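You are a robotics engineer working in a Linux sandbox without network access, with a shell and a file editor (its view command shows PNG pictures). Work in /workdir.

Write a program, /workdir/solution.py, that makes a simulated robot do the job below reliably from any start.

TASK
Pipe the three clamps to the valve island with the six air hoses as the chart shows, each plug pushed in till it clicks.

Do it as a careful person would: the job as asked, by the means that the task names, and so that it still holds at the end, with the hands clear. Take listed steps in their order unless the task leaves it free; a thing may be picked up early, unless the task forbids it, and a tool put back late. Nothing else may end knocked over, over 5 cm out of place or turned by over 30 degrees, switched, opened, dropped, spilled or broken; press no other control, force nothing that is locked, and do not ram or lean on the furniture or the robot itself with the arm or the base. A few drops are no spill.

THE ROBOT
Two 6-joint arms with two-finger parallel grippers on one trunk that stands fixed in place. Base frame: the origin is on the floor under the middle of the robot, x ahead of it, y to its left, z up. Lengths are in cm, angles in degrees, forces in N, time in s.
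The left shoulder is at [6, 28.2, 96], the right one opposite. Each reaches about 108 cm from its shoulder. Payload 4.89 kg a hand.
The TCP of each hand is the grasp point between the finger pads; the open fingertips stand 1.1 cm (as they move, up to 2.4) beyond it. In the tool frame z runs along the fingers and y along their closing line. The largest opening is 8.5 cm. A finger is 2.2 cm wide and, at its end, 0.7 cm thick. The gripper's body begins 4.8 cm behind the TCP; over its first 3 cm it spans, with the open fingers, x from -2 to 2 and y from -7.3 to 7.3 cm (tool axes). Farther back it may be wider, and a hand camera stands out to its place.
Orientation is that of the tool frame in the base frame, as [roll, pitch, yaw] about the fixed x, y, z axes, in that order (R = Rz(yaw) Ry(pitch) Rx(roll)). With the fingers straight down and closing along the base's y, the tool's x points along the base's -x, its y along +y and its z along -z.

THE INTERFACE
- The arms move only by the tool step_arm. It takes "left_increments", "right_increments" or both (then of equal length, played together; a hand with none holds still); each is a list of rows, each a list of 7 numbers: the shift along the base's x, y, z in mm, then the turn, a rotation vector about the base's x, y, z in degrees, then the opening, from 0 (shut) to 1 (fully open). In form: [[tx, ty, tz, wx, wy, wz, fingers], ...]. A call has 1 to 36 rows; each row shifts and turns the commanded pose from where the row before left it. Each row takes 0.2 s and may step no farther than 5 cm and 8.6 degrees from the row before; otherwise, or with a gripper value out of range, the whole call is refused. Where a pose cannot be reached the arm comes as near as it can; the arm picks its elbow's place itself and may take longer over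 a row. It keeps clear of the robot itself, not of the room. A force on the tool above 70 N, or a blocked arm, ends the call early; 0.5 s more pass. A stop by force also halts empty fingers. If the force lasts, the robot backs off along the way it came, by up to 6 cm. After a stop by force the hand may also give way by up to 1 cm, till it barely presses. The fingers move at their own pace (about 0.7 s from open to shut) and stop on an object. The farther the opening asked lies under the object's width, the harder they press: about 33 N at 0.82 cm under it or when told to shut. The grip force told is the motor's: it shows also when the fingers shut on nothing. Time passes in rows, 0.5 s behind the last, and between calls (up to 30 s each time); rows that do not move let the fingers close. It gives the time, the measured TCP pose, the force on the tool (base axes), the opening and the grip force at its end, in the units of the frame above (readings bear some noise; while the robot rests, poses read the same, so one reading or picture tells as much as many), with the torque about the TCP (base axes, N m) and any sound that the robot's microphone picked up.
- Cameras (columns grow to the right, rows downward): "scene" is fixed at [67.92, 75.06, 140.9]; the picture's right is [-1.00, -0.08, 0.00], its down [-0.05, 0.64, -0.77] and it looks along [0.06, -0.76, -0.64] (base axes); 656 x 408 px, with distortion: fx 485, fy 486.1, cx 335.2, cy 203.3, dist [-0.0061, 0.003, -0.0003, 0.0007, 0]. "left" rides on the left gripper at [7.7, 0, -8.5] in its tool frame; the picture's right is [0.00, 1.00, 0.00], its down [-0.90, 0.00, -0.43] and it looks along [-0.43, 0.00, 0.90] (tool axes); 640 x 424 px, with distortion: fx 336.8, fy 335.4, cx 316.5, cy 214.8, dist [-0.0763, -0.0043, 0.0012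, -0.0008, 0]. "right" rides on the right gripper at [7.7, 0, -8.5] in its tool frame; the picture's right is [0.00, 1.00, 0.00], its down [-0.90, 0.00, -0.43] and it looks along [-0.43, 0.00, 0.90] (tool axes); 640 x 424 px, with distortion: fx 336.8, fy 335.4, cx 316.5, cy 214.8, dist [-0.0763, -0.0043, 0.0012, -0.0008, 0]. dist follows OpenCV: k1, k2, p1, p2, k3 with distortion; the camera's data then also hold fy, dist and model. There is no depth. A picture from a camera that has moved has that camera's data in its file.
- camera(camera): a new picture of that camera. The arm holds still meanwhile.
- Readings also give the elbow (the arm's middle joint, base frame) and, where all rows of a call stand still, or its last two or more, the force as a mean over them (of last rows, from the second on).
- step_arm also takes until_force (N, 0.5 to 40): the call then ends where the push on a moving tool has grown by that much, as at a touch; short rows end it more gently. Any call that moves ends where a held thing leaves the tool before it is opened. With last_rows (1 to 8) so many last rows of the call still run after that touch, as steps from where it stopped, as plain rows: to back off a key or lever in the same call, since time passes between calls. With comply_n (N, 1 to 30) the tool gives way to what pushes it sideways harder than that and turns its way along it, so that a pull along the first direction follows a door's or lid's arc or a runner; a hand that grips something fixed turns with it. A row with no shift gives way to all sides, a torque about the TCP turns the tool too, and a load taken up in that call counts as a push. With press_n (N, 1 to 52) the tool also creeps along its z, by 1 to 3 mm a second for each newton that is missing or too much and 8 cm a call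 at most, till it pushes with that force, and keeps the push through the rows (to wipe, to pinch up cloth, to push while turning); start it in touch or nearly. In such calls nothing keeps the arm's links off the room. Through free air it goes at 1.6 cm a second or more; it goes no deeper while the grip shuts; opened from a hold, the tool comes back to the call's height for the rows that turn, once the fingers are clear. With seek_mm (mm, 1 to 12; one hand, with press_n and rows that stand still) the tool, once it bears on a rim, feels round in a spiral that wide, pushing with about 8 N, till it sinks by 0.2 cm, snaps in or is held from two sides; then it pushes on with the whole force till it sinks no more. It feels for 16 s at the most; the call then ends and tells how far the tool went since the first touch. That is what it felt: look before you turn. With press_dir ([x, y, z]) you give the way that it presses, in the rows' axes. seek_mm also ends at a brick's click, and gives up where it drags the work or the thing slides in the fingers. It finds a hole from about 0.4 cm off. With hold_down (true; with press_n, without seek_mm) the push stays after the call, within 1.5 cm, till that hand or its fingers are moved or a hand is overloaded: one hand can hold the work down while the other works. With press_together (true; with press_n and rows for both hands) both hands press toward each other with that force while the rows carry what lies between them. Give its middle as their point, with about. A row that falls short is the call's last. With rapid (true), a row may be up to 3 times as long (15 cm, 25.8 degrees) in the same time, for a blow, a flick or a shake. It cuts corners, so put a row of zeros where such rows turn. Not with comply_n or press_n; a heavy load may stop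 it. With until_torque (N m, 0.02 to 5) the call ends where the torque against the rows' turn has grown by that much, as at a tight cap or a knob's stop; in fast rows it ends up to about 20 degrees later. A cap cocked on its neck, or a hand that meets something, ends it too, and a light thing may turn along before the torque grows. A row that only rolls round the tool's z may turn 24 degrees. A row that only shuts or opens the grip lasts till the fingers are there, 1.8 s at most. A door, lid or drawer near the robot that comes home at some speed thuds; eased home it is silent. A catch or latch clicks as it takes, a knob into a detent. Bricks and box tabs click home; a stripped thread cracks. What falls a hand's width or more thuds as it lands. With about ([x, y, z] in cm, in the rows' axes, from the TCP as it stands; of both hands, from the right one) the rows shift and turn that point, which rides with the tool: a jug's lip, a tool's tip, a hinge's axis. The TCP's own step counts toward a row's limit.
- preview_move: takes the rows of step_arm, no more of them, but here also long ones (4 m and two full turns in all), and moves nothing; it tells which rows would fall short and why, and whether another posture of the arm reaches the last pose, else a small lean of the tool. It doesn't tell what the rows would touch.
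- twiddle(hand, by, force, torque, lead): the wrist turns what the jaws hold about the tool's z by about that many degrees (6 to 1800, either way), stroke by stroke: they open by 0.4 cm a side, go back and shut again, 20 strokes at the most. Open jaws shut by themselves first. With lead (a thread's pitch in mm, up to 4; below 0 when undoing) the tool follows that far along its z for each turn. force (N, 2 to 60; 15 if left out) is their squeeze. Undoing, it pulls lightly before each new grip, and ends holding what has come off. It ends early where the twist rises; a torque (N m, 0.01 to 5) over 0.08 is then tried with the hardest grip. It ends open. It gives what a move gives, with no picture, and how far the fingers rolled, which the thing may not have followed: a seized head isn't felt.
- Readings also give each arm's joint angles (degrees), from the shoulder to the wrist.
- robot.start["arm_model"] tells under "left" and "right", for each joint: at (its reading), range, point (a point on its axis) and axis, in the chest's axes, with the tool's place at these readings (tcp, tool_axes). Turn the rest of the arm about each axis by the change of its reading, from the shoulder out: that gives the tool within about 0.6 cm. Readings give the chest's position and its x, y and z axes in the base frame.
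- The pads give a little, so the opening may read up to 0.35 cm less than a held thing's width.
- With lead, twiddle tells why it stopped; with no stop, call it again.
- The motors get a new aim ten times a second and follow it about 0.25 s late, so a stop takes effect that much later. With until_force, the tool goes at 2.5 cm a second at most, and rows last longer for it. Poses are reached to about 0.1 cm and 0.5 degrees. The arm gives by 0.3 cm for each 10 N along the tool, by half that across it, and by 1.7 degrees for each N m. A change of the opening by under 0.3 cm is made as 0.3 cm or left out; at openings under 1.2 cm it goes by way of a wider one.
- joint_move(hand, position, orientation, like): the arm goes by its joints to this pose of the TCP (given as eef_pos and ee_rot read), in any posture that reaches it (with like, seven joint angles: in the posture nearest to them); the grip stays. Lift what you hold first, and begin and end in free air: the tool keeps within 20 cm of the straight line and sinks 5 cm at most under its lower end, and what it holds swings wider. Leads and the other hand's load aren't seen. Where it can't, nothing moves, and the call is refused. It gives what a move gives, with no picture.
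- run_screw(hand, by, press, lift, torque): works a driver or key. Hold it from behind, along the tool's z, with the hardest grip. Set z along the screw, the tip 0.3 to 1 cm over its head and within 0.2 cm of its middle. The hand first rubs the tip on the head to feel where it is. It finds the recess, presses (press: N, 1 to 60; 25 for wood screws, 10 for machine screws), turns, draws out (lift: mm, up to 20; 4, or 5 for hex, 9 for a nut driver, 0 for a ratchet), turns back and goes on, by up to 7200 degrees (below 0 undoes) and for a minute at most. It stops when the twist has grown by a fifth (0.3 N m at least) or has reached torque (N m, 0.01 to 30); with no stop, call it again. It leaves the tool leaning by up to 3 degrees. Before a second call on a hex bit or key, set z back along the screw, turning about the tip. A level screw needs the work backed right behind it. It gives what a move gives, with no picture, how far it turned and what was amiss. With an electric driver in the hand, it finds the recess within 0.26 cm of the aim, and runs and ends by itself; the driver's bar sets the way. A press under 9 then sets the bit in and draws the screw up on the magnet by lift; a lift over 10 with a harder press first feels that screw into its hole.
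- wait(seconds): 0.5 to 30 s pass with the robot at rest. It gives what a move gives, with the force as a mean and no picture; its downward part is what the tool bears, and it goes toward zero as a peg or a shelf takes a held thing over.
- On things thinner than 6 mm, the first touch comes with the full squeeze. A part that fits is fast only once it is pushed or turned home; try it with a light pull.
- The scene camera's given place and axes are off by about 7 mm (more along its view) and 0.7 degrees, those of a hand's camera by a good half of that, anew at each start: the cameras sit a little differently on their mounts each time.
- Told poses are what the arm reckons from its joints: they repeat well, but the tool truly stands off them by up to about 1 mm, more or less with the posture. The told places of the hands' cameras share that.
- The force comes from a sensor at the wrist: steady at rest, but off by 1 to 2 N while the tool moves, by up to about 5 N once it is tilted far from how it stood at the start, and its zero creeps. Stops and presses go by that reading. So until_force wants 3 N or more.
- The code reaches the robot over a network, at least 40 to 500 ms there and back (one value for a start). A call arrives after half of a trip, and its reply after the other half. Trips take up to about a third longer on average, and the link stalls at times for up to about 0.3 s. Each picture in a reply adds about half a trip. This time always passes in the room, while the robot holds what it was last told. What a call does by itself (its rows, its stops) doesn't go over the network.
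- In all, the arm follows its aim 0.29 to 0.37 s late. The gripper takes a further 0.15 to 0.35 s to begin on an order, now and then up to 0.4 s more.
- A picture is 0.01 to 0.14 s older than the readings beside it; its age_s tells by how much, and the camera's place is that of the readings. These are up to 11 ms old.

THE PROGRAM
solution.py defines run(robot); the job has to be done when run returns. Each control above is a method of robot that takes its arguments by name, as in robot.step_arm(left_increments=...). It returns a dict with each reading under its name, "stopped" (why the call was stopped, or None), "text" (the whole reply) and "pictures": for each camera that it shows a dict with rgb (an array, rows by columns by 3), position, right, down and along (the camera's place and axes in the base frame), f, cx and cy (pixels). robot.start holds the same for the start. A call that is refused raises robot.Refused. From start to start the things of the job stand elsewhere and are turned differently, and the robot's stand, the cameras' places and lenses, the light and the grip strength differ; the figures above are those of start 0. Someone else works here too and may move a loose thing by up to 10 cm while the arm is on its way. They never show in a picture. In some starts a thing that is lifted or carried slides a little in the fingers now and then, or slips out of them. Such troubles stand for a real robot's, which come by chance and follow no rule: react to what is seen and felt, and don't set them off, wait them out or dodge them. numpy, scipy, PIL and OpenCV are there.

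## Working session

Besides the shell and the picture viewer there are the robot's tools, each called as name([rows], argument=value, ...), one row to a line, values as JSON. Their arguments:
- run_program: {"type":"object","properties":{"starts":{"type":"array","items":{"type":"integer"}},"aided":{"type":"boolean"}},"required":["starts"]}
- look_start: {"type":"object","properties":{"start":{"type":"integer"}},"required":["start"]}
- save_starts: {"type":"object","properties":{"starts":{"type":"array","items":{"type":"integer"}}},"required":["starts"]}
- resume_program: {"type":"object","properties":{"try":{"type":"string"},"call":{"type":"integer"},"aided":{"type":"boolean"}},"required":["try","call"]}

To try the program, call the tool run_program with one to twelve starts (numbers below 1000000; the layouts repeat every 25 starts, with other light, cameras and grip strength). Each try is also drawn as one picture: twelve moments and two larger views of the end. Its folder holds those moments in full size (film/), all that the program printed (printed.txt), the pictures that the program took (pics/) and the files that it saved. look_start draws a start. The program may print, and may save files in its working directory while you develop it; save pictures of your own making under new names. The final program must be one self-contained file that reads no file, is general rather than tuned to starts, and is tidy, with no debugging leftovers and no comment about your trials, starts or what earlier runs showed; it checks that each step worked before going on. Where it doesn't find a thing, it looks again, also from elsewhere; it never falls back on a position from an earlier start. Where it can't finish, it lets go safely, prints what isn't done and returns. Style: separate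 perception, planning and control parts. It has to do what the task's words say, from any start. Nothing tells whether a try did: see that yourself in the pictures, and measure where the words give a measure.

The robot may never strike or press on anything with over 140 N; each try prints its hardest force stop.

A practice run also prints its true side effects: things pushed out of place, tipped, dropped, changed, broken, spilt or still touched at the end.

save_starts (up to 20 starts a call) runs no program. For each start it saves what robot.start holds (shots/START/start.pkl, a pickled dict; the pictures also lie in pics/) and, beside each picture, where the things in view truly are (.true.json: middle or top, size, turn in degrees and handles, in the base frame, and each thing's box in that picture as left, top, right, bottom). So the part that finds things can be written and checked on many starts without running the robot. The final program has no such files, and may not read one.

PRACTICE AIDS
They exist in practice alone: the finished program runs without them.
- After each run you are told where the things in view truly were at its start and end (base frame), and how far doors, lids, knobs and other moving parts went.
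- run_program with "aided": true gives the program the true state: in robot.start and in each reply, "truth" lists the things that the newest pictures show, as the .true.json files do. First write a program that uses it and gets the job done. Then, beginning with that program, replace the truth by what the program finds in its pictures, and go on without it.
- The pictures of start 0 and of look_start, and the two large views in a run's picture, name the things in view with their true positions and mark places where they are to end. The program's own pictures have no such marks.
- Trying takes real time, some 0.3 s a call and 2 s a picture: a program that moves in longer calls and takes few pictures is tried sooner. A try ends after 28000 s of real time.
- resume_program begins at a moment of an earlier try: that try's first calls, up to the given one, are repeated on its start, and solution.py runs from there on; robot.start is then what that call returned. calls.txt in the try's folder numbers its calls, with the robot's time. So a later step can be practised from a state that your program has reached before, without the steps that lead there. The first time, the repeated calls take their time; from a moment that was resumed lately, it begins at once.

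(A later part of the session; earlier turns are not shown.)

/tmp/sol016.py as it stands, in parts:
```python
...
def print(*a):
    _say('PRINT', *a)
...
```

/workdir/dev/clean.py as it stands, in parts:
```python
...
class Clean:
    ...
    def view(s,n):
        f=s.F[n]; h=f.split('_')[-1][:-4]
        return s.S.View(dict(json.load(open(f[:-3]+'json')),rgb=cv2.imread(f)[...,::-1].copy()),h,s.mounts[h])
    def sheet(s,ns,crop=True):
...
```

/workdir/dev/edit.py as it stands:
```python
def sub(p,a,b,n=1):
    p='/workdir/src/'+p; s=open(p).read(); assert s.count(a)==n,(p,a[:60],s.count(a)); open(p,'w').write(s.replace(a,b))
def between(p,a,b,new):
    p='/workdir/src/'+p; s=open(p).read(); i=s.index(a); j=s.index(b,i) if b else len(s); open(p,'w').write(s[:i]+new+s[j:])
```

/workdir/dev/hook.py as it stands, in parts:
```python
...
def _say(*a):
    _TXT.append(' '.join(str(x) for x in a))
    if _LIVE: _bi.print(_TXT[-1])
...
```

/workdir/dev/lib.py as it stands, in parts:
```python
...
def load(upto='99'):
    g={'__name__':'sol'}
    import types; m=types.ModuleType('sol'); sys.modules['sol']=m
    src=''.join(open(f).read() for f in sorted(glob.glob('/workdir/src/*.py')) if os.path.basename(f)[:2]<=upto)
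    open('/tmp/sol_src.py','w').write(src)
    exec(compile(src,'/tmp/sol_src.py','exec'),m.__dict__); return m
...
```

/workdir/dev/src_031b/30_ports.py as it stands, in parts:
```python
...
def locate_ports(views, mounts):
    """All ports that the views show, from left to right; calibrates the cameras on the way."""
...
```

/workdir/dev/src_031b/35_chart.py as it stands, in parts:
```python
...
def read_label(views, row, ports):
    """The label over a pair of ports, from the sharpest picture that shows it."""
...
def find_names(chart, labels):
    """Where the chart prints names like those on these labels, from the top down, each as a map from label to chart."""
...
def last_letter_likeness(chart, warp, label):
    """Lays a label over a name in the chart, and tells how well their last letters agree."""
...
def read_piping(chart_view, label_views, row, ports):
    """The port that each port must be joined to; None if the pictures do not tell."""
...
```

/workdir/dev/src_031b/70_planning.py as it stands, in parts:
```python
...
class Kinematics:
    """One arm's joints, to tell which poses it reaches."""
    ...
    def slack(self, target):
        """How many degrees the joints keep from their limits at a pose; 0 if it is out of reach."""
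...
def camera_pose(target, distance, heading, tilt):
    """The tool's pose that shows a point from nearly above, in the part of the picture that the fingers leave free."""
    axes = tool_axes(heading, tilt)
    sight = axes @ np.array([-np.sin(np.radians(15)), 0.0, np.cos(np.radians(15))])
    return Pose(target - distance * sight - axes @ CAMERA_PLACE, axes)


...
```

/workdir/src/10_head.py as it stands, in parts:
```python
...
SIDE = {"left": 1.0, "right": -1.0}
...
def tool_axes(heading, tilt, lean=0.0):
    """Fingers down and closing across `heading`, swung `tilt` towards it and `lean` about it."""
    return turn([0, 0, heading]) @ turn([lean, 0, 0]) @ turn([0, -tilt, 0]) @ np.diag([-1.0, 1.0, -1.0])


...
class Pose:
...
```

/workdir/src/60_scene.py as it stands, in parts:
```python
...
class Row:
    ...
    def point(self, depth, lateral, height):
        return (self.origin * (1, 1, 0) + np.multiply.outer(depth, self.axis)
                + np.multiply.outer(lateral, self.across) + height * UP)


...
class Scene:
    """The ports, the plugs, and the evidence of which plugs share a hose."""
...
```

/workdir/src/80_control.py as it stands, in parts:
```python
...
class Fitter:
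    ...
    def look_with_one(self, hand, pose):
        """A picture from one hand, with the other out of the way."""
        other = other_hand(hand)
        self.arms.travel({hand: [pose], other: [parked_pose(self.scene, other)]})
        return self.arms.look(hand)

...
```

View /workdir/runs/037_start170/film.png

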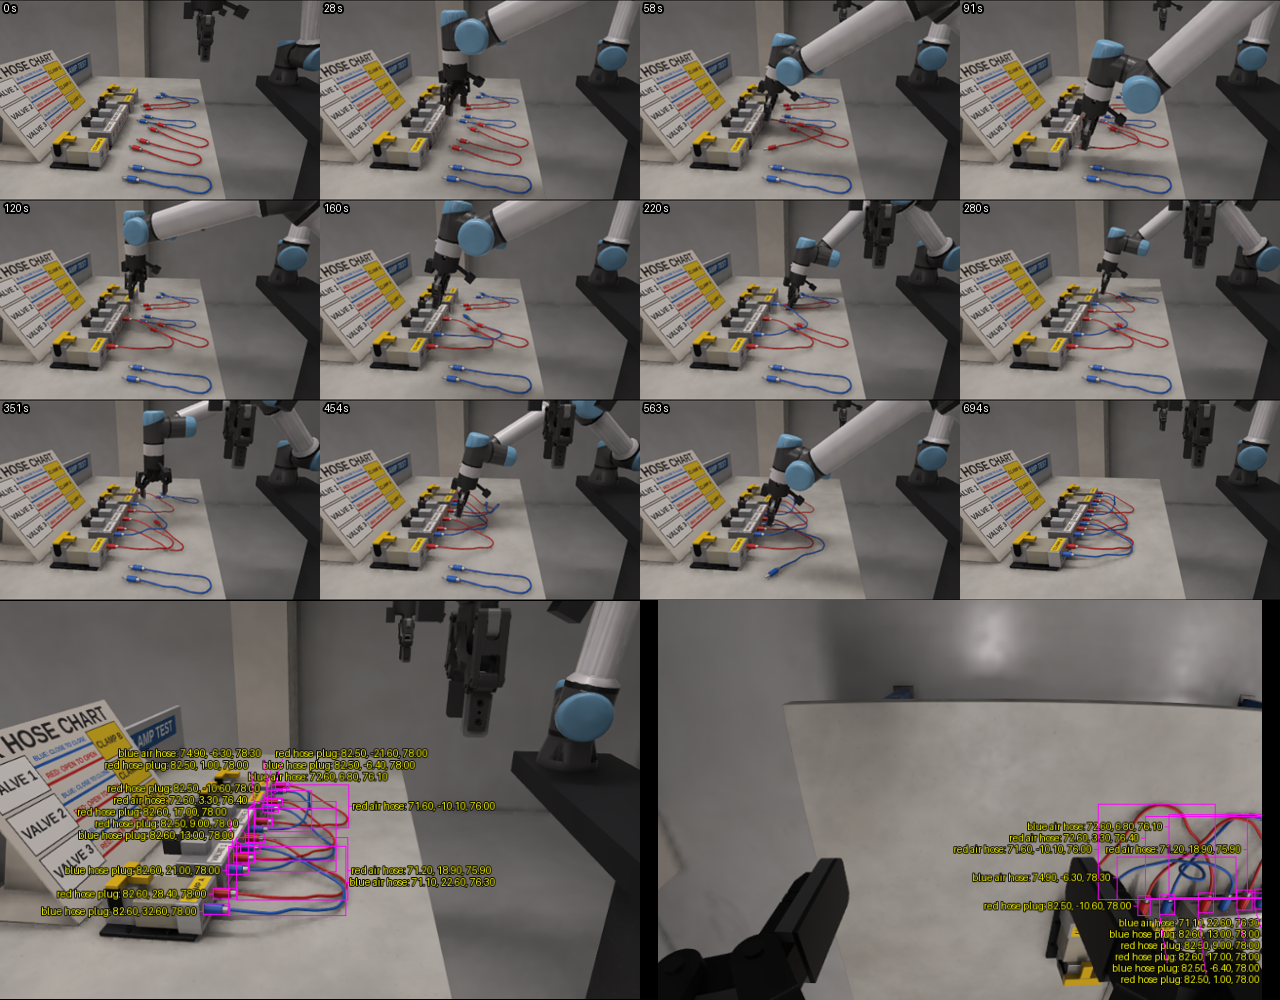

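```bash
cd /workdir/dev && cat lib.py | head -60; cat mp.py; head -60 ../runs/037_start150/log.txt | cut -c1-160
```

```text
import glob,pickle,sys,time,json,os
import numpy as np,cv2
def load(upto='99'):
    g={'__name__':'sol'}
    import types; m=types.ModuleType('sol'); sys.modules['sol']=m
    src=''.join(open(f).read() for f in sorted(glob.glob('/workdir/src/*.py')) if os.path.basename(f)[:2]<=upto)
    open('/tmp/sol_src.py','w').write(src)
    exec(compile(src,'/tmp/sol_src.py','exec'),m.__dict__); return m
def survey(S,d):
    L=pickle.load(open(d+'/log.pkl','rb')); mounts={h:np.zeros(6) for h in S.HANDS}
    V=[S.View(r['pictures'][k['camera']],k['camera'],mounts[k['camera']]) for n,k,r in L if n=='camera' and k['camera']!='scene']
    T={}
    for n,k,r in L:
        for t in r.get('truth',[]):
            if 'plug' in t['name']: T[tuple(np.round(t['centre'][:2]))]=t
    return V,mounts,list(T.values())
np.set_printoptions(suppress=True,precision=2,linewidth=200)
# mp.py RUN:n[,n] ... [o|c]: pictures from several runs in one sheet
import sys,glob,cv2,numpy as np
sys.path.insert(0,'/workdir/dev')
from pics import files
ims=[]
for a in sys.argv[1:]:
    run,ns=a.split(':'); d=glob.glob('/workdir/runs/'+run)[0]; F=files(d)
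    for n in ns.split(','):
        n=min(c for c in F if c>=int(n)); im=cv2.imread(F[n])[::-1,::-1][90:,90:550].copy()
        cv2.putText(im,'%s #%d'%(run.split('start')[1],n),(5,im.shape[0]-8),0,0.6,(0,255,0),2); ims.append(im)
n=min(len(ims),4 if len(ims) not in (5,6,9) else 3)
while len(ims)%n: ims.append(ims[0]*0)
cv2.imwrite('/workdir/v/a.png',np.vstack([np.hstack(ims[i:i+n]) for i in range(0,len(ims),n)]))
  #1 t2(2) lr n6     
  #2 cam left
  #3 cam right
  #4 t4(2) lr n4     
  #5 cam left
  #6 cam right
  #7 t6(2) lr n5     
  #8 cam left
  #9 cam right
  #10 t9(2) lr n6     
  #11 cam left
  #12 cam right
  #13 t11(2) lr n6     
  #14 cam left
  #15 cam right
ports [88.55 27.64 77.97] [ 88.59 -26.52  77.95] {'left': array([-0.05, -0.03,  0.75, -0.14,  0.26, -0.06]), 'right': array([-0.07,  0.08,  0.45, -0.24,  0.24, 
  #16 t15(2) lr n11     
  #17 cam left
chart None
  #18 t18(2) lr n9     
  #19 cam left
  #20 t20(1) lr n4     
  #21 cam left
  #22 t21(1) lr n4     
  #23 cam left
  #24 t24(2) lr n9     
  #25 cam left
chart None
  #26 t28(4) lr n15     
  #27 cam right
  #28 t29(1) lr n2     
  #29 cam right
  #30 t31(1) lr n4     
  #31 cam right
  #32 t33(2) lr n8     
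  #33 cam right
chart ok
bench 73.96
  #34 t36(2) lr n8     
  #35 cam left
  #36 cam right
SURVEY 0b(-8,29,h-10,0.95) 1b(-15,-27,h14,0.92) 2b(-10,-9,h-5,0.91) 3b(-10,-4,h-4,0.87) 4b(-14,-32,h13,0.90) 5b(-7,34,h-10,0.89) 6r(-14,-22,h-16,0.96) 7r(-13,-1
JOB 9 r(-8.7,6.2,h-23) 3 [88.59 12.04 77.96]
  #37 t42(3) lr n7     
  #38 cam left
  inspect r(79.91 6.75 74.71 h-23 p-0.0 s0.93)
NOTE c0.00
  take [79.09  7.09 76.71]
NOTE l15 o2.7 z2.75
  #39 t45(2) l n8  [78.52  7.34 79.  ] [179.8  15.5 156.4] F[0.1, 0.7, 0.0] o2.72/0   
  #40 t47(2) l n8 {'until_force': 4} [79.04  7.12 76.7 ] [-179.9   15.   157. ] F[-0.3, 0.1, 0.0] o2.72/0   
  #41 t49(3) l n1  [79.04  7.12 76.71] [-179.9   15.   157. ] F[-0.4, 0.5, 0.2] o1.48/38   
  #42 t57(16) l n10 {'until_force': 6.0} [82.69 12.01 79.96] [-179.9   14.9  179.9] F[-0.5, 0.8, 0.2] o1.48/38   
  #43 cam left
NOTE held p-0 s0.92 -0.03,0.13,-0.01
  ring [ 0.   -0.    0.01]
NOTE room0.64
  #44 t58(3) l n3  [84.39 11.99 80.05] [-179.9   14.9  179.9] F[-0.8, 0.5, -0.8] o1.48/38   
  #45 t63(8) l n17 {'until_force': 12.0} [85.63 11.99 79.97] [179.6  14.7 179.3] F[-4.1, 0.7, -0.5] o1.48/38   
  #46 t67(8) l n16 {'until_force': 30.0} [86.34 11.96 79.98] [179.5  13.9 179.3] F[-20.1, 2.5, 2.4] o1.48/38 snap  
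```

```bash
cd /workdir/dev && cat pics.py; cat offline.py | head -40; cat > t30.py <<'E'
# chart reading of a dev run, attempt by attempt
import sys
from clean import *
S=load(); R=Clean(S,sys.argv[1])
ns=list(R.F); V=[R.view(n) for n in ns[:10]]
P=S.locate_ports(V,R.mounts); sc=S.Scene(P)
rc=S.read_column; ims=[]
def spy(chart,labels):
    sco=np.array([[S.last_letter_likeness(chart,w,l) for l in labels] for w in S.find_names(chart,labels)]); print('   ',np.round(sco,2).tolist())
    if labels[0].on_yellow==False: ims.append(chart)
    ims.append(np.hstack([np.pad(l.ink,((2,2),(2,2))) for l in labels]))
    return rc(chart,labels)
S.read_column=spy
for c,ls in ((25,[19,21,23]),(33,[27,29,31])):
    L=[R.view(n) for n in ls]
    print([ (l and l.on_yellow) for l in (S.read_label(L,sc.row,pair) for pair in zip(P[::2],P[1::2]))])
    r=S.read_piping(R.view(c),L,sc.row,P); print(c,r and [P.index(r[q]) for q in P])
w=max(i.shape[1] for i in ims)
cv2.imwrite('/workdir/v/b.png',255-np.clip(np.vstack([np.pad(i,((0,0),(0,w-i.shape[1]))) for i in ims])*400,0,255))
R.sheet([19,21,23,25,27,33],crop=False)
E
python3 t30.py 037_start150
```

```text
# pics.py RUN n1,n2,... [crop] : pictures by call number (the first camera call at or after each)
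import sys,glob,pickle,os,cv2,numpy as np
def files(d):
    st,L=pickle.load(open(d+'/log.pkl','rb'))
    fs=[f for f in sorted(glob.glob(d+'/pics/*.png'),key=lambda f:int(os.path.basename(f).split('_')[0])) if not os.path.basename(f).startswith('000_')]
    calls=[i+1 for i,(n,k,r) in enumerate(L) if n=='camera']
    return dict(zip(calls[::-1],fs[::-1]))
if __name__=='__main__':
    d=glob.glob('/workdir/runs/%s'%sys.argv[1])[0]; F=files(d); ims=[]
    mode=sys.argv[3] if len(sys.argv)>3 else ''
    for n in map(int,sys.argv[2].split(',')):
        n=min(c for c in F if c>=n); im=cv2.imread(F[n])
        if 'scene' not in F[n]: im=im[::-1,::-1]
        im=cv2.resize(im,(640,424))
        if mode=='o': im=im[90:,60:580].copy()
        if mode=='h': im=cv2.resize(im[40:240,220:420],None,fx=2,fy=2,interpolation=cv2.INTER_CUBIC)
        cv2.putText(im,str(n),(5,im.shape[0]-8),0,0.6,(0,255,0),2); ims.append(im)
    n=min(len(ims),3 if len(ims)!=4 else 2) if mode!='h' else min(len(ims),4)
    while len(ims)%n: ims.append(ims[0]*0)
    cv2.imwrite('/workdir/v/a.png',np.vstack([np.hstack(ims[i:i+n]) for i in range(0,len(ims),n)]))
# views of a run by call number, with the run's calibration, for the current sources
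import sys,re,pickle,glob,numpy as np,cv2
sys.path.insert(0,'/workdir/dev')
from lib import load
from pics import files
class Run:
    def __init__(s,S,name):
        s.S=S; s.d=glob.glob('/workdir/runs/'+name)[0]; s.start,s.L=pickle.load(open(s.d+'/log.pkl','rb')); s.F=files(s.d)
        s.text=open(s.d+'/log.txt').read().split('\n'); s.mounts={h:np.zeros(6) for h in S.HANDS}; s.V={}
        k=[i for i,l in enumerate(s.text) if l.startswith('ports')][0]
        s.nports=max(int(l.split()[0][1:]) for l in s.text[:k] if l.strip().startswith('#'))
        s.ports=S.locate_ports([s.view(n) for n in sorted(s.F) if n<=s.nports],s.mounts)
    def view(s,n):
        if n not in s.V:
            _,k,r=s.L[n-1]; h=k['camera']
            s.V[n]=s.S.View(dict(r['pictures'][h],rgb=cv2.imread(s.F[n])[...,::-1].copy()),h,s.mounts[h])
        return s.V[n]
[np.True_, np.False_, np.False_, np.False_, np.True_, None]
25 None
[np.True_, np.False_, np.False_, np.False_, np.True_, np.True_]
    [[0.85, 0.19, 0.53], [0.39, 0.88, 0.35], [0.61, 0.58, 0.71]]
    [[0.28, 0.92, 0.61], [0.72, 0.69, 0.39], [0.36, 0.73, 0.79]]
33 [4, 5, 8, 9, 0, 1, 10, 11, 2, 3, 6, 7][ WARN:0@2.259] global loadsave.cpp:1063 imwrite_ Unsupported depth image for selected encoder is fallbacked to CV_8U.
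```

View /workdir/v/a.png

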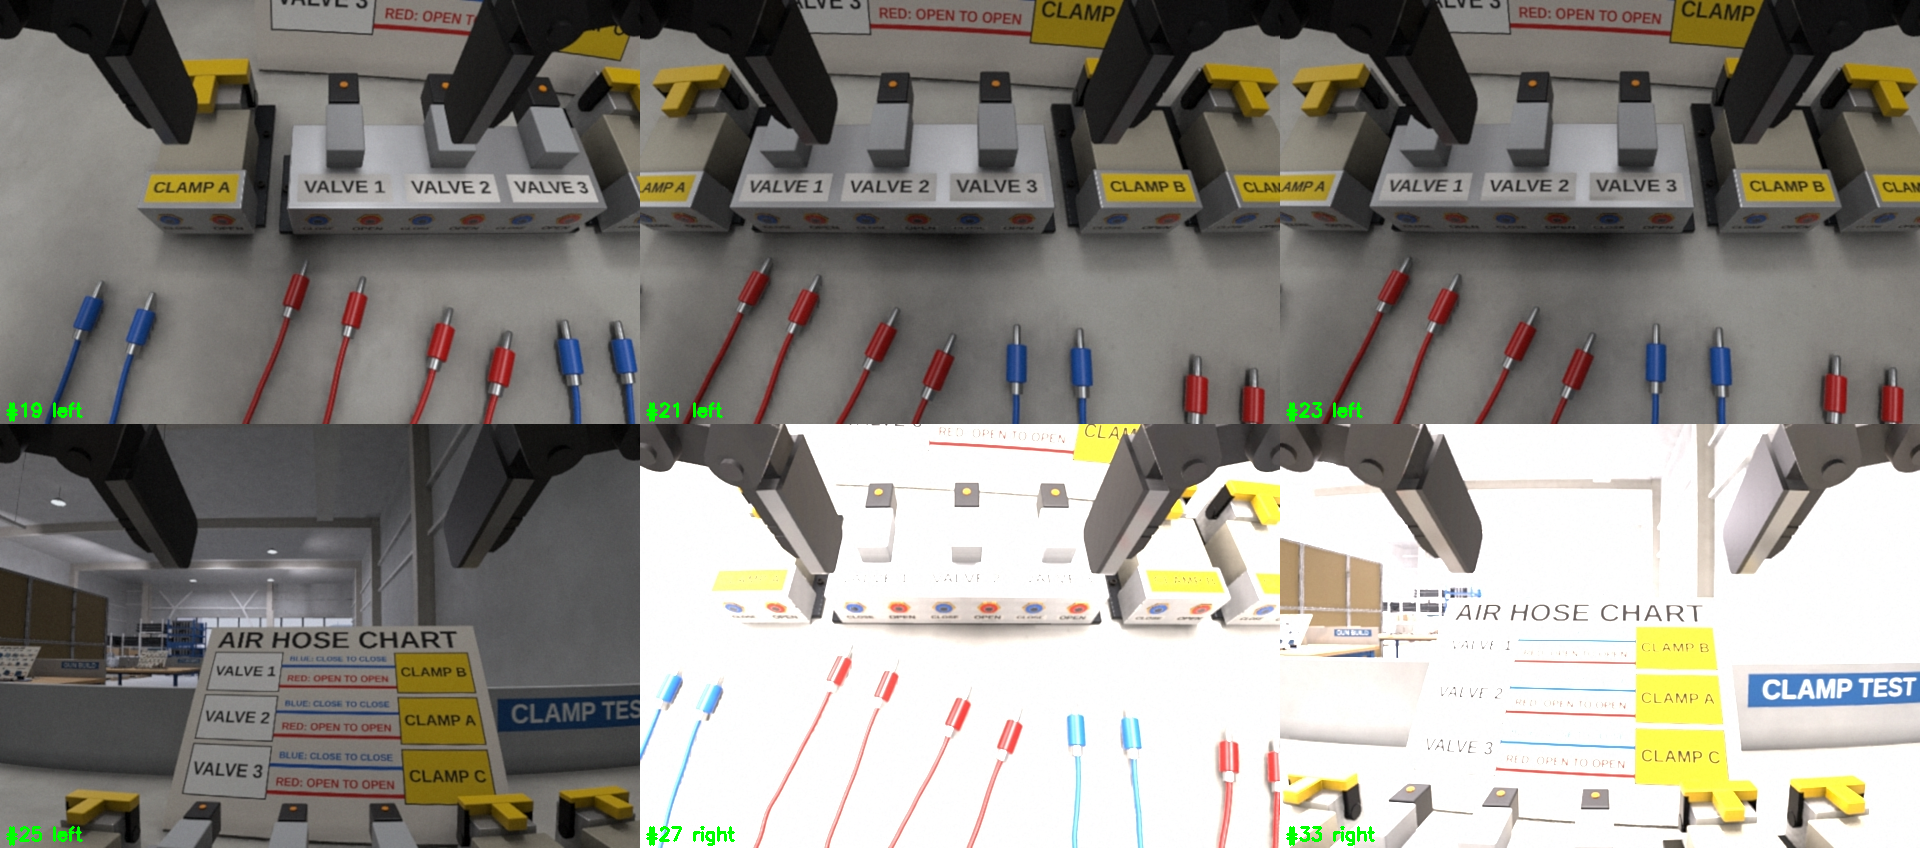

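```bash
cd /workdir && cat src/70_planning.py
```

```text
# ======================================================================================
# Planning
# ======================================================================================

class Kinematics:
    """One arm's joints, to tell which poses it reaches."""

    def __init__(self, model, readings):
        chest, frame = np.array(readings["chest position"]), np.array(readings["chest axes"]).T
        real = np.linalg.norm(model["axis"], axis=1) > 0.5
        self.points = np.array(model["point"])[real] @ frame.T + chest
        self.axes = unit(np.array(model["axis"])[real]) @ frame.T
        self.home, self.limits = np.array(model["at"])[real], np.array(model["range"])[real]
        self.tool = Pose(frame @ model["tcp"] + chest, frame @ np.array(model["tool_axes"]).T)

    def forward(self, angles):
        """The tool's pose at these joint angles, and how it moves for a degree of each."""
        rotation, shift, points, axes = np.eye(3), np.zeros(3), [], []
        for point, axis, step in zip(self.points, self.axes, turn(self.axes * (angles - self.home)[:, None])):
            points.append(rotation @ point + shift)
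            axes.append(rotation @ axis)
            rotation = rotation @ step
            shift = points[-1] - rotation @ point
        pose = Pose(rotation @ self.tool.position + shift, rotation @ self.tool.axes)
        return pose, np.hstack([np.radians(np.cross(axes, pose.position - points)), axes]).T

    def slack(self, target):
        """How many degrees the joints keep from their limits at a pose; 0 if it is out of reach."""
        angles = self.home
        for _ in range(40):
            pose, slope = self.forward(angles)
            error = np.append(target.position - pose.position, turn_between(pose.axes, target.axes))
            if abs(error).max() < 0.05:
                return np.minimum(angles - self.limits[:, 0], self.limits[:, 1] - angles).min()
            step = np.linalg.solve(slope.T @ slope + 1e-4 * np.eye(len(angles)), slope.T @ error)
            angles = np.clip(angles + step / max(1, abs(step).max() / 25), *self.limits.T)
        return 0.0


def camera_pose(target, distance, heading, tilt):
    """The tool's pose that shows a point from nearly above, in the part of the picture that the fingers leave free."""
    axes = tool_axes(heading, tilt)
    sight = axes @ np.array([-np.sin(np.radians(15)), 0.0, np.cos(np.radians(15))])
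    return Pose(target - distance * sight - axes @ CAMERA_PLACE, axes)


def parked_pose(scene, hand):
    return Pose(np.array([52.0, 42 * SIDE[hand], scene.row.origin[2] + 30]), tool_axes(0, 0))


# ---- which plug goes where -----------------------------------------------------------

@dataclass
class Job:
    plug: Plug
    port: Port
    hose: Hose

    @property
    def mate(self):
        """The plug at the other end of the hose."""
        return next(other for other in self.hose.plugs if other is not self.plug)


def is_certain(scene, job):
    """Whether a plug surely belongs in its port. Any plug does while no hose of its colour is half fitted."""
    return job.hose.margin > 4 or not any(plug.port for plug in scene.unfinished(job.plug.colour))


def left_end_first(scene, hose):
    """A hose's plugs, the one first that must go to the left port if the hose is not to make a loop."""
    first, second = hose.plugs
    if (first, second) in scene.traces:
        to_left = wrap(np.diff(heading_of(np.diff(scene.traces[first, second][0], axis=0)))).sum() > 0
    else:
        to_left = (first.centre - second.centre) @ scene.row.across > 0
    return (first, second) if to_left else (second, first)


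def hanging_lane(scene, depth, port):
    """How far to the left a fitted hose that hangs from a port runs at a depth."""
    lane, far_lane = (scene.row.local(end.position)[1] for end in (port, scene.partner[port]))
    return lane + (far_lane - lane) / 2 * ramp(-depth, 4, 19) ** 1.7


def cover(scene, place, port):
    """How much the hose that will hang from a port hinders the grip on a plug at a place (depth, lateral)."""
    weight = np.interp(-place[0], (6, 9, 14, 19, 22), (1.5, 1, 0.5, 0.3, 0))
    return weight * np.exp(-((place[1] - hanging_lane(scene, place[0], port)) / 3) ** 2)


def hooking(scene, place, port, link):
    """How likely a plug inside the bow of a link's hose is to pull that hose taut on its way to a port."""
    left, right = (hanging_lane(scene, place[0], end) for end in link)
    inside = ramp(np.minimum(left - place[1], place[1] - right), -6, 1) * ramp(place[0], -21, -17)
    span = sum(np.hypot((port.position - end.position) @ scene.row.across, 6) for end in link)
    return inside * ramp(span - HOSE_LENGTH, 0, 10)


def opening_moves(scene, hose, link, links):
    """For each end of a hose going in first: the job, its own cost, and what each fitted link adds to that."""
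    plugs = left_end_first(scene, hose)
    moves = []
    for first, outward in ((0, 1), (1, -1)):
        place, mate = (scene.row.local(plugs[k].centre) for k in (first, 1 - first))
        lane, far_lane = (scene.row.local(link[k].position)[1] for k in (first, 1 - first))
        dragged = (mate[0] - 0.4 * (place[0] + BODY_LENGTH / 2), lane + np.clip(mate[1] - lane, -22, 22))
        cost = (((lane - place[1]) ** 2 + (far_lane - dragged[1]) ** 2) / 35 ** 2 + abs(dragged[1] - mate[1]) / 10
                + 4 * ramp(outward * (place[1] - lane), -1, 4) + 1.3 * cover(scene, dragged, link[first]))
        covers = {other: sum(cover(scene, place, port) + 1.3 * cover(scene, dragged, port) for port in other)
                  + 3 * (hooking(scene, place, link[first], other) + hooking(scene, mate, link[1 - first], other))
                  for other in links}
        moves.append((Job(plugs[first], link[first], hose), cost, covers))
    return moves


def plan_jobs(scene):
    """The plugs that can be pushed in next, with their ports, the most promising first.

    Hoses that have one end in come first. The others are ordered and shared out among the links
    so that as few loose plugs as possible come to lie under fitted hoses.
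    """
    free = scene.free_ports()
    hoses = [hose for colour in COLOURS for hose in scene.hoses(colour)]
    begun = [Job(plug, scene.partner[mate.port], hose) for hose in hoses
             for plug, mate in (hose.plugs, hose.plugs[::-1]) if plug.port is None and mate.port]
    links = scene.links()
    open_links = frozenset(link for link in links if all(port in free for port in link))
    fresh = frozenset(hose for hose in hoses if not any(plug.port for plug in hose.plugs))
    moves = {(hose, link): opening_moves(scene, hose, link, links)
             for hose in hoses for link in links if hose in fresh and hose.plugs[0].colour == link[0].colour}

    @cache
    def choices(hoses_left, links_left):
        ranked = []
        for (hose, link), ends in moves.items():
            if hose in hoses_left and link in links_left:
                later = choices(hoses_left - {hose}, links_left - {link})
                ranked += [(cost + sum(covers[other] for other in links if other not in links_left)
                            + (later[0][0] if later else 0), job) for job, cost, covers in ends]
        return sorted(ranked, key=lambda entry: entry[0])

    return begun + [job for _, job in choices(fresh, open_links)]


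# ---- grasps --------------------------------------------------------------------------

TILTS = {15.0: 0.0, 0.0: 0.1, 25.0: 0.2}  # with the cost of each
LEAST_SLACK = 14.0
CARRY_HEIGHT = 6.3  # of the tool above the ports
SLIDING_GAP, DEEP_GAP, SHALLOW_GAP = 0.15, 0.2, 0.5  # under the fingertips
BODY_WIDTHS, HOSE_WIDTHS = (1.17, 1.65), (0.15, 0.63)  # as the gripper reads them


@dataclass
class Grasp:
    """Where the fingers close, from which opening, and the least and most that they may close to.

    Where there is no room to come down, they come down at the first pose of `slide`, nearly shut,
    and there spread and slide along. What they hold is then dragged along the bench by `shift`.
    """
    hand: str
    pose: Pose
    opening: float
    widths: tuple
    cost: float = 0.0
    slide: tuple = ()
    entry_opening: float = 0.0
    shift: np.ndarray = None

    @property
    def touchdown(self):
        return (self.slide[0], self.entry_opening) if self.slide else (self.pose, self.opening)


def grip_pose(scene, point, heading, tilt, gap):
    """The pose that puts the middle of the pads at `point`, with the fingertips `gap` above the bench."""
    axes = tool_axes(heading, tilt)
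    height = scene.bench + gap + FINGER_REACH * -axes[2, 2] + FINGER_WIDTH / 2 * abs(axes[2, 0])
    return Pose(point - axes[:, 2] * (height - point[2]) / -axes[2, 2], axes)


def plug_pose(scene, plug, tilt, gap=DEEP_GAP, back=0.35):
    """The pose that grips a plug by its body and leaves its front end free."""
    rise = plug.centre[2] - BODY_RADIUS - scene.bench
    return grip_pose(scene, plug.along(-back), plug.heading, tilt, max(gap, min(gap, DEEP_GAP) + rise))


def hand_is_clear(scene, pose, opening):
    """Whether fingers, knuckles and camera keep off the blocks and the seated plugs at a pose."""
    half = opening / 2
    boxes = [(0.0, 1.2, half + 0.8, FINGER_REACH), (0.0, 1.2, half + 1.3, 0.3), (0.0, 2.0, half + 2.8, -2.0),
             (0.0, 3.5, 6.8, -4.8), (CAMERA_PLACE[0], 2.5, 3.0, CAMERA_PLACE[2] + 1.5)]
    points = [(middle + a * x, b * y, z) for middle, x, y, z in boxes for a in (-1, 0, 1) for b in (-1, -0.5, 0.5, 1)]
    points = pose.position + np.array(points) @ pose.axes.T
    return (points[:, 2] > scene.top(points)).all()


def hindrance(scene, clutter, pose, opening, between=1.0):
    """The areas under the fingers that other things take: at any height, and well above the bench.

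    What lies between the fingers counts with the weight `between`.
    """
    outer = opening / 2 + FINGER_THICKNESS
    along = np.linspace(-1, 1, 13) * (FINGER_WIDTH / 2 + 0.1)
    across = np.linspace(-1, 1, 41) * (outer + 0.1)
    heights = np.array([0.5, *np.arange(1.4, 4.3, 0.35)])
    section = pose.position + along[:, None, None] * pose.axes[:, 0] + across[:, None] * pose.axes[:, 1]
    drops = (scene.bench + heights[:, None, None] - section[..., 2]) / pose.axes[2, 2]
    points = section + drops[..., None] * pose.axes[:, 2]
    low, high = clutter.on_bench(points[0]), clutter.in_air(points[1:]).max(axis=0)
    weights = np.select([abs(across) < opening / 2, abs(across) < outer - 0.25], [between, 1.0], 0.3)
    cell = (along[1] - along[0]) * (across[1] - across[0]) * weights
    return (np.maximum(low, high) * cell).sum(), (high * cell).sum()


def taken_along(clutter, plug, start, end, half_width):
    """Stations along a plug's axis, and the area that other things take at each within a strip round the axis."""
    stations, across = np.arange(start, end, 0.1), np.arange(-half_width, half_width + 0.05, 0.1)
    points = plug.along(stations)[:, None] + across[:, None] * direction(plug.heading + 90)
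    return stations, 0.01 * clutter.on_bench(points).sum(axis=1)


def failed_before(failures, pose):
    return 2.0 * sum(np.exp(-(np.linalg.norm((pose.position - failure)[:2]) / 1.8) ** 2) for failure in failures)


def clutter_round(scene, views, plug, lead):
    others = [other for other in scene.loose() if (other.centre != plug.centre).any()]
    return Clutter(views, plug.colour, lead, plug, others)


def direct_grips(scene, clutter, plug, hand, tilts):
    """Grips that come straight down on a plug's body. A shallow one stays above hoses that lie on the bench."""
    spreads = ((2.7, 0), (2.2, 0), (2.7, 0.3), (2.7, -0.3))
    for tilt, (opening, offset), back in itertools.product(tilts, spreads, (0.35, 0.8)):
        for gap in (DEEP_GAP, SHALLOW_GAP) if tilt == 0 else (DEEP_GAP,):
            pose = plug_pose(scene, plug, tilt, gap, back).moved(offset * direction(plug.heading + 90))
            anywhere, high = hindrance(scene, clutter, pose, opening)
            cost = 3 * anywhere if gap == DEEP_GAP else 0.6 + 0.3 * anywhere + 2 * high
            yield Grasp(hand, pose, opening, BODY_WIDTHS,
                        cost + TILTS[tilt] + 0.1 * (2.7 - opening + abs(offset) + back - 0.35))


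def sliding_grips(scene, clutter, plug, lead, hand, tilt):
    """Grips that come down on a plug's line, before or behind it, and push other hoses aside on their way to it."""
    side = direction(plug.heading + 90)
    entries = [(plug.along(2.75), plug.heading, 1.0), (plug.along(-2.8), plug.heading, 1.65)]
    entries += [(plug.along(ahead) + offset * side, plug.heading, 0.0)
                for ahead in (4.3, 5.3, 6.5) for offset in (0, -0.5, 0.5)]
    entries += [(lead[k], heading_of(lead[k - 3] - lead[k + 3]), 1.0) for k in range(6, len(lead) - 3, 3)]
    for point, heading, opening in entries:
        entry = grip_pose(scene, point, heading, 0.0, SLIDING_GAP)
        station = (point - plug.centre) @ plug.axis
        back = 0.65 if station > 0 else 0.2  # the plug gives way a little to the sliding fingers
        upright, pose = (plug_pose(scene, plug, angle, SLIDING_GAP, back) for angle in (0.0, tilt))
        uphill = sorted(np.sign(station) * np.array([BODY_LENGTH / 2, abs(station) - FINGER_WIDTH / 2]))
        cost = (0.25 + 0.04 * abs(station) + 0.3 * abs((point - plug.centre) @ side)
                + 4 * hindrance(scene, clutter, entry, opening)[0]
                + 1.2 * taken_along(clutter, plug, *uphill, 0.9)[1].sum()
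                + 0.1 * taken_along(clutter, plug, *sorted((0, station)), 1.9)[1].sum())
        yield Grasp(hand, pose, 2.5, BODY_WIDTHS, cost, (entry, upright), opening)


def plan_draw_back(scene, clutter, plug, grasp):
    """The shift that brings a gripped plug's nose out from under other hoses and the ports' collars, or None."""
    entry = (grasp.touchdown[0].position - plug.centre) @ plug.axis
    if grasp.slide and entry > 0:
        return None
    end = BODY_LENGTH / 2 + NIPPLE_LENGTH + 0.5
    stations, areas = taken_along(clutter, plug, min(entry, 0) + FINGER_WIDTH / 2, end, 1.0)
    distance = min(end + 0.5 - stations[np.cumsum(areas) > 0.05][0], 6.0) if areas.sum() > 0.1 else 0.0
    if scene.block_top(plug.tip + 0.6 * scene.row.axis) > scene.bench:
        distance = max(distance, 1.5)
    shifts = np.arange(distance, 0, -1)[:, None] * -direction(plug.heading)
    return next((shift for shift in shifts if hand_is_clear(scene, grasp.pose.moved(shift), 2 * BODY_RADIUS)), None)


def plan_grip(scene, arms, views, plug, hand, tilts, failures):
    """The least hindered way to take a plug by its body, or None."""
    if not tilts or plug.score == 0:
        return None
    lead = find_lead(views[0], plug)[0]
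    clutter = clutter_round(scene, views, plug, lead)
    grasps = [*direct_grips(scene, clutter, plug, hand, tilts),
              *sliding_grips(scene, clutter, plug, lead, hand, min(tilts))]
    for grasp in grasps:
        grasp.cost += failed_before(failures, grasp.touchdown[0])
    for grasp in sorted(grasps, key=lambda grasp: grasp.cost):
        if (all(hand_is_clear(scene, pose, grasp.opening) for pose in (grasp.pose, *grasp.slide))
                and reach_of(arms, hand, (grasp.pose, *grasp.slide)) >= LEAST_SLACK / 2):
            grasp.shift = plan_draw_back(scene, clutter, plug, grasp)
            return grasp
    return None


def plan_any_grip(scene, arms, views, plug, failures):
    """The least hindered way to take a plug with either hand, only to lay it down elsewhere; or None."""
    grasps = [plan_grip(scene, arms, views, plug, hand, [0.0], failures) for hand in HANDS]
    return min(filter(None, grasps), key=lambda grasp: grasp.cost, default=None)


def in_tool(plug, tool):
    return Plug(plug.colour, (plug.centre - tool.position) @ tool.axes, plug.axis @ tool.axes)


def as_gripped(plug, tool):
    """A plug's pose in the tool's frame once the pads have centred it."""
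    held = in_tool(plug, tool)
    return Plug(plug.colour, held.centre * (1, 0, 1), unit(held.axis * (1, 0, 1)))


def in_base(held, tool):
    return Plug(held.colour, tool.position + tool.axes @ held.centre, tool.axes @ held.axis)


def tilt_of(held):
    """How far the fingers are swung towards the nose of the plug that they hold."""
    return np.degrees(np.arcsin(held.axis[2]))


def nose_room(held):
    """How far the body of a held plug stands out in front of the fingers."""
    return BODY_LENGTH / 2 + (held.centre - (-FINGER_WIDTH / 2, 0, FINGER_REACH)) @ held.axis


def placing_pose(held, target):
    """The tool's pose that brings a held plug to the pose of `target`."""
    axes = tool_axes(target.heading, tilt_of(held))
    axes = Rotation.align_vectors([target.axis], [axes @ held.axis])[0].as_matrix() @ axes
    return Pose(target.centre - axes @ held.centre, axes)


def plan_regrip(scene, tool, plug, opening):
    """A better place for the fingers along a plug that has moved on the bench between them; None if this one does."""
    surplus = nose_room(in_tool(plug, tool)) - 0.75
    pose = tool.moved(surplus * direction(plug.heading))
    return pose if abs(surplus) > 0.5 and hand_is_clear(scene, pose, opening) else None


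def plan_seating(arm, held, port):
    """The tool's pose that seats a held plug; None if the plug has slid or swung too far in the fingers."""
    home = placing_pose(held, seated_plug(port))
    usable = -6 < tilt_of(held) < 42 and 0.15 - LATCH_TRAVEL < nose_room(held) < 1.8
    return home if usable and arm.slack(home) >= LEAST_SLACK / 2 else None


def reach_of(arms, hand, poses):
    """The least slack of an arm at these poses and above them; 0 where it would have to cross far over."""
    if min(SIDE[hand] * pose.position[1] for pose in poses) < -22:
        return 0.0
    return min(arms[hand].slack(pose.moved(rise * UP)) for pose in poses for rise in (0, 8))


def choose_hand(scene, arms, plug, port):
    """The hand that best reaches both a plug and its port, and the tilts at which it does: none if it doesn't."""
    options = []
    for hand in HANDS:
        slacks = {}
        for tilt in TILTS:
            pose = plug_pose(scene, plug, tilt)
            slacks[tilt] = reach_of(arms, hand, (pose, placing_pose(in_tool(plug, pose), seated_plug(port))))
        options.append((sum(min(slack, 60) for slack in slacks.values()) + 0.01 * SIDE[hand] * plug.centre[1], hand,
                        [tilt for tilt, slack in slacks.items() if slack >= LEAST_SLACK]))
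    return max(options)[1:]


# ---- carrying ------------------------------------------------------------------------

def plan_carry(scene, start, goal):
    """The way for a held plug: up, back from the blocks, over the other hoses, and down to the goal."""
    high = goal.moved((scene.row.origin[2] + CARRY_HEIGHT - goal.position[2]) * UP)
    lifted = start.moved((high.position - start.position) * UP)
    retreat = min((high.position - lifted.position) @ scene.row.axis, 0) * scene.row.axis
    return [lifted, lifted.moved(retreat), high, goal]


def plan_unhooking(scene, caught, path):
    """Two legs that free a carried plug of a hose hooked behind it: ease off and turn, then go on nose first."""
    lifted, _, high, goal = path
    way = unit((high.position - lifted.position) * (1, 1, 0) + 0.01 * scene.row.axis)
    axes = turn([0, 0, np.clip(wrap(heading_of(way) - scene.row.heading), -70, 70)]) @ goal.axes
    eased = caught.moved(-min(4, (caught.position - lifted.position) @ way) * way)
    return [eased, Pose(eased.position, axes)], [Pose(high.position - 3 * scene.row.axis, axes), high, goal]


# ---- bringing a plug into the open ---------------------------------------------------

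def facing_row(scene, heading):
    """Of a heading and its reverse, the one that points more towards the ports."""
    return scene.row.heading + (heading - scene.row.heading + 90) % 180 - 90


def end_grasps(scene, views, plug, failures):
    """Grasps along a plug that are only good for dragging it. A hose above it may come between the fingers."""
    clutter = clutter_round(scene, views, plug, find_lead(views[0], plug)[0])
    parts = {-2.6: FERRULE_RADIUS, -1.6: BODY_RADIUS, 0.0: BODY_RADIUS, 1.6: BODY_RADIUS, 2.6: NIPPLE_RADIUS}
    spreads = ((0.9, 0), (1.5, 0), (1.5, 0.3), (1.5, -0.3), (2.2, 0.65), (2.2, -0.65))
    for station, radius in parts.items():
        point, grasps = plug.along(station), []
        for tilt, (room, offset) in itertools.product((0.0, 20.0, 35.0), spreads):
            middle, opening = point + offset * direction(plug.heading + 90), 2 * radius + room
            pose = grip_pose(scene, middle, facing_row(scene, plug.heading), tilt, DEEP_GAP)
            if hand_is_clear(scene, pose, opening):
                blocked = hindrance(scene, clutter, pose, opening, between=0.15)[0]
                cost = 0.5 + 0.2 * room + 0.01 * tilt + 3 * blocked + failed_before(failures, pose)
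                grasps.append(Grasp("", pose, opening, (HOSE_WIDTHS[0], BODY_WIDTHS[1]), cost))
        if grasps:
            yield min(grasps, key=lambda grasp: grasp.cost), point, 0.0


def hose_grasps(scene, views, plug, course, failures):
    """Grasps along a plug's hose, each with its point on the hose and the length of hose before it."""
    for index in range(3, min(len(course) - 3, 56), 2):
        tangent = unit(course[index + 3] - course[index - 3])
        point, sureness = centre_on_hose(views, plug.colour, course[index], tangent, scene.bench + HOSE_RADIUS)
        gap = max(point[2] - scene.bench - 1.3, 0.1)
        in_air = gap > 0.6
        pose = grip_pose(scene, point, facing_row(scene, heading_of(tangent)), 0.0, gap)
        opening = 1.8 if in_air else 1.3
        shown = [view for view in views if view.shows(point + 1.5 * direction(np.arange(0, 360, 45))).all()]
        if (len(shown) > 1 and sureness > 0.6 and scene.row.to_edge(point) > 2.5
                and hand_is_clear(scene, pose, opening)):
            shown.sort(key=lambda view: np.linalg.norm(view.position - point))
            stretch = point + np.linspace(-3, 3, 25)[:, None] * tangent
            anywhere, high = hindrance(scene, Clutter(shown, plug.colour, stretch, None, scene.loose()), pose, opening)
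            cost = (4 * (high if in_air else anywhere) + 2 * (1 - sureness) + abs(tangent[2]) + 0.02 * index
                    + failed_before(failures, pose))
            yield Grasp("", pose, opening, HOSE_WIDTHS, cost), point, index * TRACE_STEP


def dragged_plugs(plug, point, length, shifts):
    """Where a plug comes to lie, and which way it points, when its hose is dragged at `point` by each shift."""
    chords = (plug.centre - point - shifts) * (1, 1, 0)
    leash = (np.linalg.norm((plug.centre - point)[:2]) + length + BODY_LENGTH / 2 + FERRULE_LENGTH) / 2
    trailed = -unit(chords) * np.maximum(np.linalg.norm(chords, axis=1, keepdims=True) - leash, 0)
    stiffness = np.exp(-length / 7)
    moves = stiffness * shifts + (1 - stiffness) * trailed
    swing = (1 - stiffness) * ramp(np.linalg.norm(trailed, axis=1, keepdims=True), 0, 8)
    return plug.centre + moves, unit((1 - swing) * plug.axis + swing * unit(chords))


def haul_options(scene, views, job, failures):
    """The ways to drag a plug elsewhere, each with its cost, its grasp, its shift and where it leaves the plug."""
    plug, mate = job.plug, job.mate
    course = scene.course(views, plug, mate)
    movable = course[:max(len(course) - 12, 12)] if mate.port else course
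    crowding = Crowding(scene, views, np.array([plug.tip, *movable]))
    shifts = np.array([distance * direction(scene.row.heading + 180 + angle)
                       for distance in (5, 7, 9, 12, 15) for angle in range(-105, 106, 15)])
    shares = np.linspace(0.1, 1, 14)[:, None, None]
    fitted = [link for link in scene.links() if not set(link) & set(scene.free_ports())]
    on_plug = end_grasps(scene, views, plug, failures) if plug.score else ()
    for grasp, point, length in (*on_plug, *hose_grasps(scene, views, plug, course, failures)):
        centres, axes = dragged_plugs(plug, point, length, shifts)
        moves, room = centres - plug.centre, scene.row.to_edge(point + shifts)
        costs = (grasp.cost + 0.6 * crowding.at_grips(centres, axes, min(0.5 + 0.25 * (length // 2), 1.75))
                 + 5 * crowding.around(point + shares * shifts, 0.75).max(axis=0)
                 + crowding.around(plug.centre + shares[4:] * moves, 0.75).max(axis=0)
                 + 3 * ramp(-np.linalg.norm(moves, axis=1), -6, 0) + 0.015 * np.linalg.norm(shifts, axis=1)
                 + ramp(abs(wrap(heading_of(axes) - scene.row.heading)), 50, 130) + 0.3 * np.maximum(8 - room, 0)
                 + sum(2 * hooking(scene, scene.row.local(centres), job.port, link) for link in fitted))
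        if mate.port:  # a hose that is drawn straight from its port swings its free end out towards the edge
            slack = HOSE_LENGTH - length - np.linalg.norm(point + shifts - mate.tail, axis=1)
            costs += np.where(slack < 2, np.inf, 3 * ramp(-slack, -12, -4) * ramp(length - room, -7, -1))
        yield from ((cost, grasp, shift, Plug(plug.colour, centre, axis))
                    for cost, shift, centre, axis in zip(costs, shifts, centres, axes) if cost < 12)


def plan_haul(scene, arms, views, job, failures):
    """The best way to drag a plug, by its hose or one of its ends, to where it can be gripped; or None."""
    best = None
    for cost, grasp, shift, moved in sorted(haul_options(scene, views, job, failures), key=lambda option: option[0]):
        if best and cost >= best.cost:
            break
        poses = [grasp.pose.moved(share * shift) for share in (0, 0.5, 1)]
        if not all(hand_is_clear(scene, pose, grasp.opening) for pose in poses):
            continue
        slack, hand = max((reach_of(arms, hand, poses[::2]), hand) for hand in HANDS)
        if slack >= LEAST_SLACK:
            if not choose_hand(scene, arms, moved, job.port)[1]:
                cost += 1 + 0.03 * abs((moved.centre - job.port.position) @ scene.row.across)
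            if best is None or cost < best.cost:
                best = replace(grasp, hand=hand, cost=cost, shift=shift)
    return best


def plan_retrieval(scene, arms, views, job, failures):
    """A grasp on a hose whose plug hangs over the edge, and the way that lays it across the bench; or None."""
    row, lane = scene.row, scene.row.local(job.mate.tail)[1]
    side = np.sign(row.local(job.port.position)[1] - lane)
    options = hose_grasps(scene, views, job.plug, scene.course(views, job.plug, job.mate), failures)
    for grasp, _, length in sorted(options, key=lambda option: option[0].cost + 0.1 * option[2]):
        start, leash = grasp.pose, HOSE_LENGTH - length
        goal = Pose(row.point(-16, lane + side * max(leash - 11, 0), start.position[2] + 1),
                    tool_axes(row.heading - 100 * side, 0))
        halfway = Pose((start.position + goal.position) / 2, tool_axes(row.heading - 50 * side, 0))
        lift = np.clip(leash - 15, 3, 14) * UP
        slack, hand = max((reach_of(arms, hand, (start, goal)), hand) for hand in HANDS)
        if slack >= LEAST_SLACK:
            return replace(grasp, hand=hand), [halfway.moved(lift), goal.moved(lift), goal]
    return None


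def plan_put_down(scene, arms, grasp, held, port, heading):
    """The pose that lays a held plug on an open part of the bench before its port, with slack in its hose."""
    lane = scene.row.local(port.position)[1]
    depth, lateral = (grid.ravel() for grid in np.meshgrid(np.arange(-22.0, -7.0), lane + np.arange(-14.0, 15.0)))
    spots = scene.row.point(depth, lateral, scene.bench + BODY_RADIUS)
    stretch = np.linalg.norm(spots - scene.partner[port].position, axis=1)
    costs = (Crowding(scene, scene.views).at_grips(spots, np.tile(direction(heading), (len(spots), 1)), 1.0)
             + 0.03 * (abs(lateral - lane) - depth) + ramp(stretch, 24, 34))
    poses = (placing_pose(held, Plug(held.colour, spots[k], direction(heading))) for k in np.argsort(costs))
    return next((pose for pose in poses if reach_of(arms, grasp.hand, [pose]) >= LEAST_SLACK), grasp.pose)
```

```bash
cd /workdir/dev && cat > t31.py <<'E'
from lib import *
S=load(); st,L=pickle.load(open('../runs/037_start150/log.pkl','rb'))
K={h:S.Kinematics(st['arm_model'][h],st) for h in S.HANDS}
for y in (-10,-20,-30):
  for hd in (0,-25):
    print(y,hd,[(t,int(K['left'].slack(S.camera_pose(np.array([90.15,y,80.]),21,hd,t)))) for t in (0,8,16,24,32,40,48)])
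for t in (0,16,32,48): print(t,S.camera_pose(np.array([90.15,0,80.]),21,0,t).position)
E
python3 t31.py
```

```text
-10 0 [(0, 0), (8, 0), (16, 0), (24, 25), (32, 41), (40, 52), (48, 53)]
-10 -25 [(0, 0), (8, 0), (16, 0), (24, 34), (32, 51), (40, 58), (48, 58)]
-20 0 [(0, 0), (8, 0), (16, 0), (24, 0), (32, 0), (40, 26), (48, 36)]
-20 -25 [(0, 0), (8, 0), (16, 0), (24, 0), (32, 27), (40, 44), (48, 50)]
-30 0 [(0, 0), (8, 0), (16, 0), (24, 0), (32, 0), (40, 0), (48, 0)]
-30 -25 [(0, 0), (8, 0), (16, 0), (24, 0), (32, 0), (40, 0), (48, 27)]
0 [92.41  0.   91.78]
16 [89.08  0.   91.95]
32 [85.83  0.   91.19]
48 [82.91  0.   89.57]
```

```bash
cd /workdir/dev && python3 - <<'E'
from edit import *
between('80_control.py','        for hand, depth, tilt, spread in ((first, -10, 68, 0)','            pose = Pose(row.point(depth, 3 * SIDE','''        for hand, depth, tilt, spread in ((first, -10, 68, 0), (first, -10, 68, 13), (second, -7, 62, 13),
                                          (first, -18, 64, 17)):
            if spread:
                label_views = [self.look_with_one(hand, Pose(row.point(-11, side * spread, row.origin[2] + 14),
                                                             tool_axes(row.heading + 15 * side, 25)))
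                               for side in SIDE.values()]
''')
E
cat > extra2.py <<'E'
_rp = read_piping
def read_piping(*a):
    _rp(*a); return None
_rc = read_column
def read_column(chart, labels):
    sco = np.array([[last_letter_likeness(chart, w, l) for l in labels] for w in find_names(chart, labels)])
    _say('NOTE', np.round(sco, 2).tolist()); return _rc(chart, labels)
E
cd ..; dev/build.sh; cat dev/hook.py | head -70
```

```text
2201 solution.py


# ================= development hook (never part of the final file) =================
import pickle as _pickle, time as _time, traceback as _tb, builtins as _bi
_LOG = []; _TXT = []
np.set_printoptions(suppress=True, precision=2, linewidth=220)
def _say(*a):
    _TXT.append(' '.join(str(x) for x in a))
    if _LIVE: _bi.print(_TXT[-1])
_LIVE = False
def print(*a):
    _say('PRINT', *a)
def _P(p):
    return None if p is None else '%s(%.2f %.2f %.2f h%.0f p%.1f s%.2f)' % (p.colour[0], *p.centre, p.heading, np.degrees(np.arcsin(p.axis[2])), p.score)
class _Robot:
    def __init__(s, robot):
        s._r = robot; s.start = robot.start; s.Refused = robot.Refused
    def __getattr__(s, name):
        def call(**k):
            t = _time.time(); r = getattr(s._r, name)(**k)
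            slim = dict(r); slim['pictures'] = {c: {a: b for a, b in p.items() if a != 'rgb'} for c, p in (r.get('pictures') or {}).items()}
            _LOG.append((name, k, slim)); n = len(_LOG)
            if name == 'camera': _say('  #%d cam %s' % (n, k['camera']))
            else:
                hs = [h for h in HANDS if h + '_increments' in k]; opt = {a: b for a, b in k.items() if 'incr' not in a and a != 'press_dir'}
                h = hs[0] if len(hs) == 1 else None
                info = '' if h is None else '%s %s F%s o%.2f/%.0f' % (np.array(r[h + '_eef_pos']), np.array(r[h + '_ee_rot']), r[h + '_force'], r[h + '_opening'], r[h + '_finger_force'])
                went = [l for l in r['text'].split('\n') if 'since the first touch' in l]
                _say('  #%d t%.0f(%.0f) %s n%d %s %s %s %s %s' % (n, r['time'], _time.time() - t, ''.join(x[0] for x in hs), len(k[hs[0] + '_increments']) if hs else 0, opt or '', info, r.get('heard') or '', (r['stopped'] or '')[:110].replace('the force on the tool changed by as much as was asked; the commanded pose now lies', 'force'), went[0][-24:] if went else ''))
            return r
        return call
def _wrap(owner, name, before=None, after=None):
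    f = owner[name] if isinstance(owner, dict) else getattr(owner, name)
    def g(*a, **k):
        if before: before(*a, **k)
        r = f(*a, **k)
        if after: after(r, *a, **k)
        return r
    if isinstance(owner, dict): owner[name] = g
    else: setattr(owner, name, g)
_G = globals()
exec(_EXTRA)
_run = run
def run(robot):
    t = _time.time(); c = _time.process_time()
    try: _run(_Robot(robot))
    except Exception: _say('CRASH', _tb.format_exc())
    finally:
        _say('real %.0f cpu %.0f calls %d' % (_time.time() - t, _time.process_time() - c, len(_LOG)))
        if not _LIVE:
            st = dict(robot.start); st['pictures'] = {}
            _pickle.dump((st, _LOG), open('log.pkl', 'wb')); open('log.txt', 'w').write('\n'.join(_TXT) + '\n')
            _bi.print(' | '.join(l[:70] for l in _TXT if l.startswith(('PRINT', 'CRASH', 'real')))[-400:])
```

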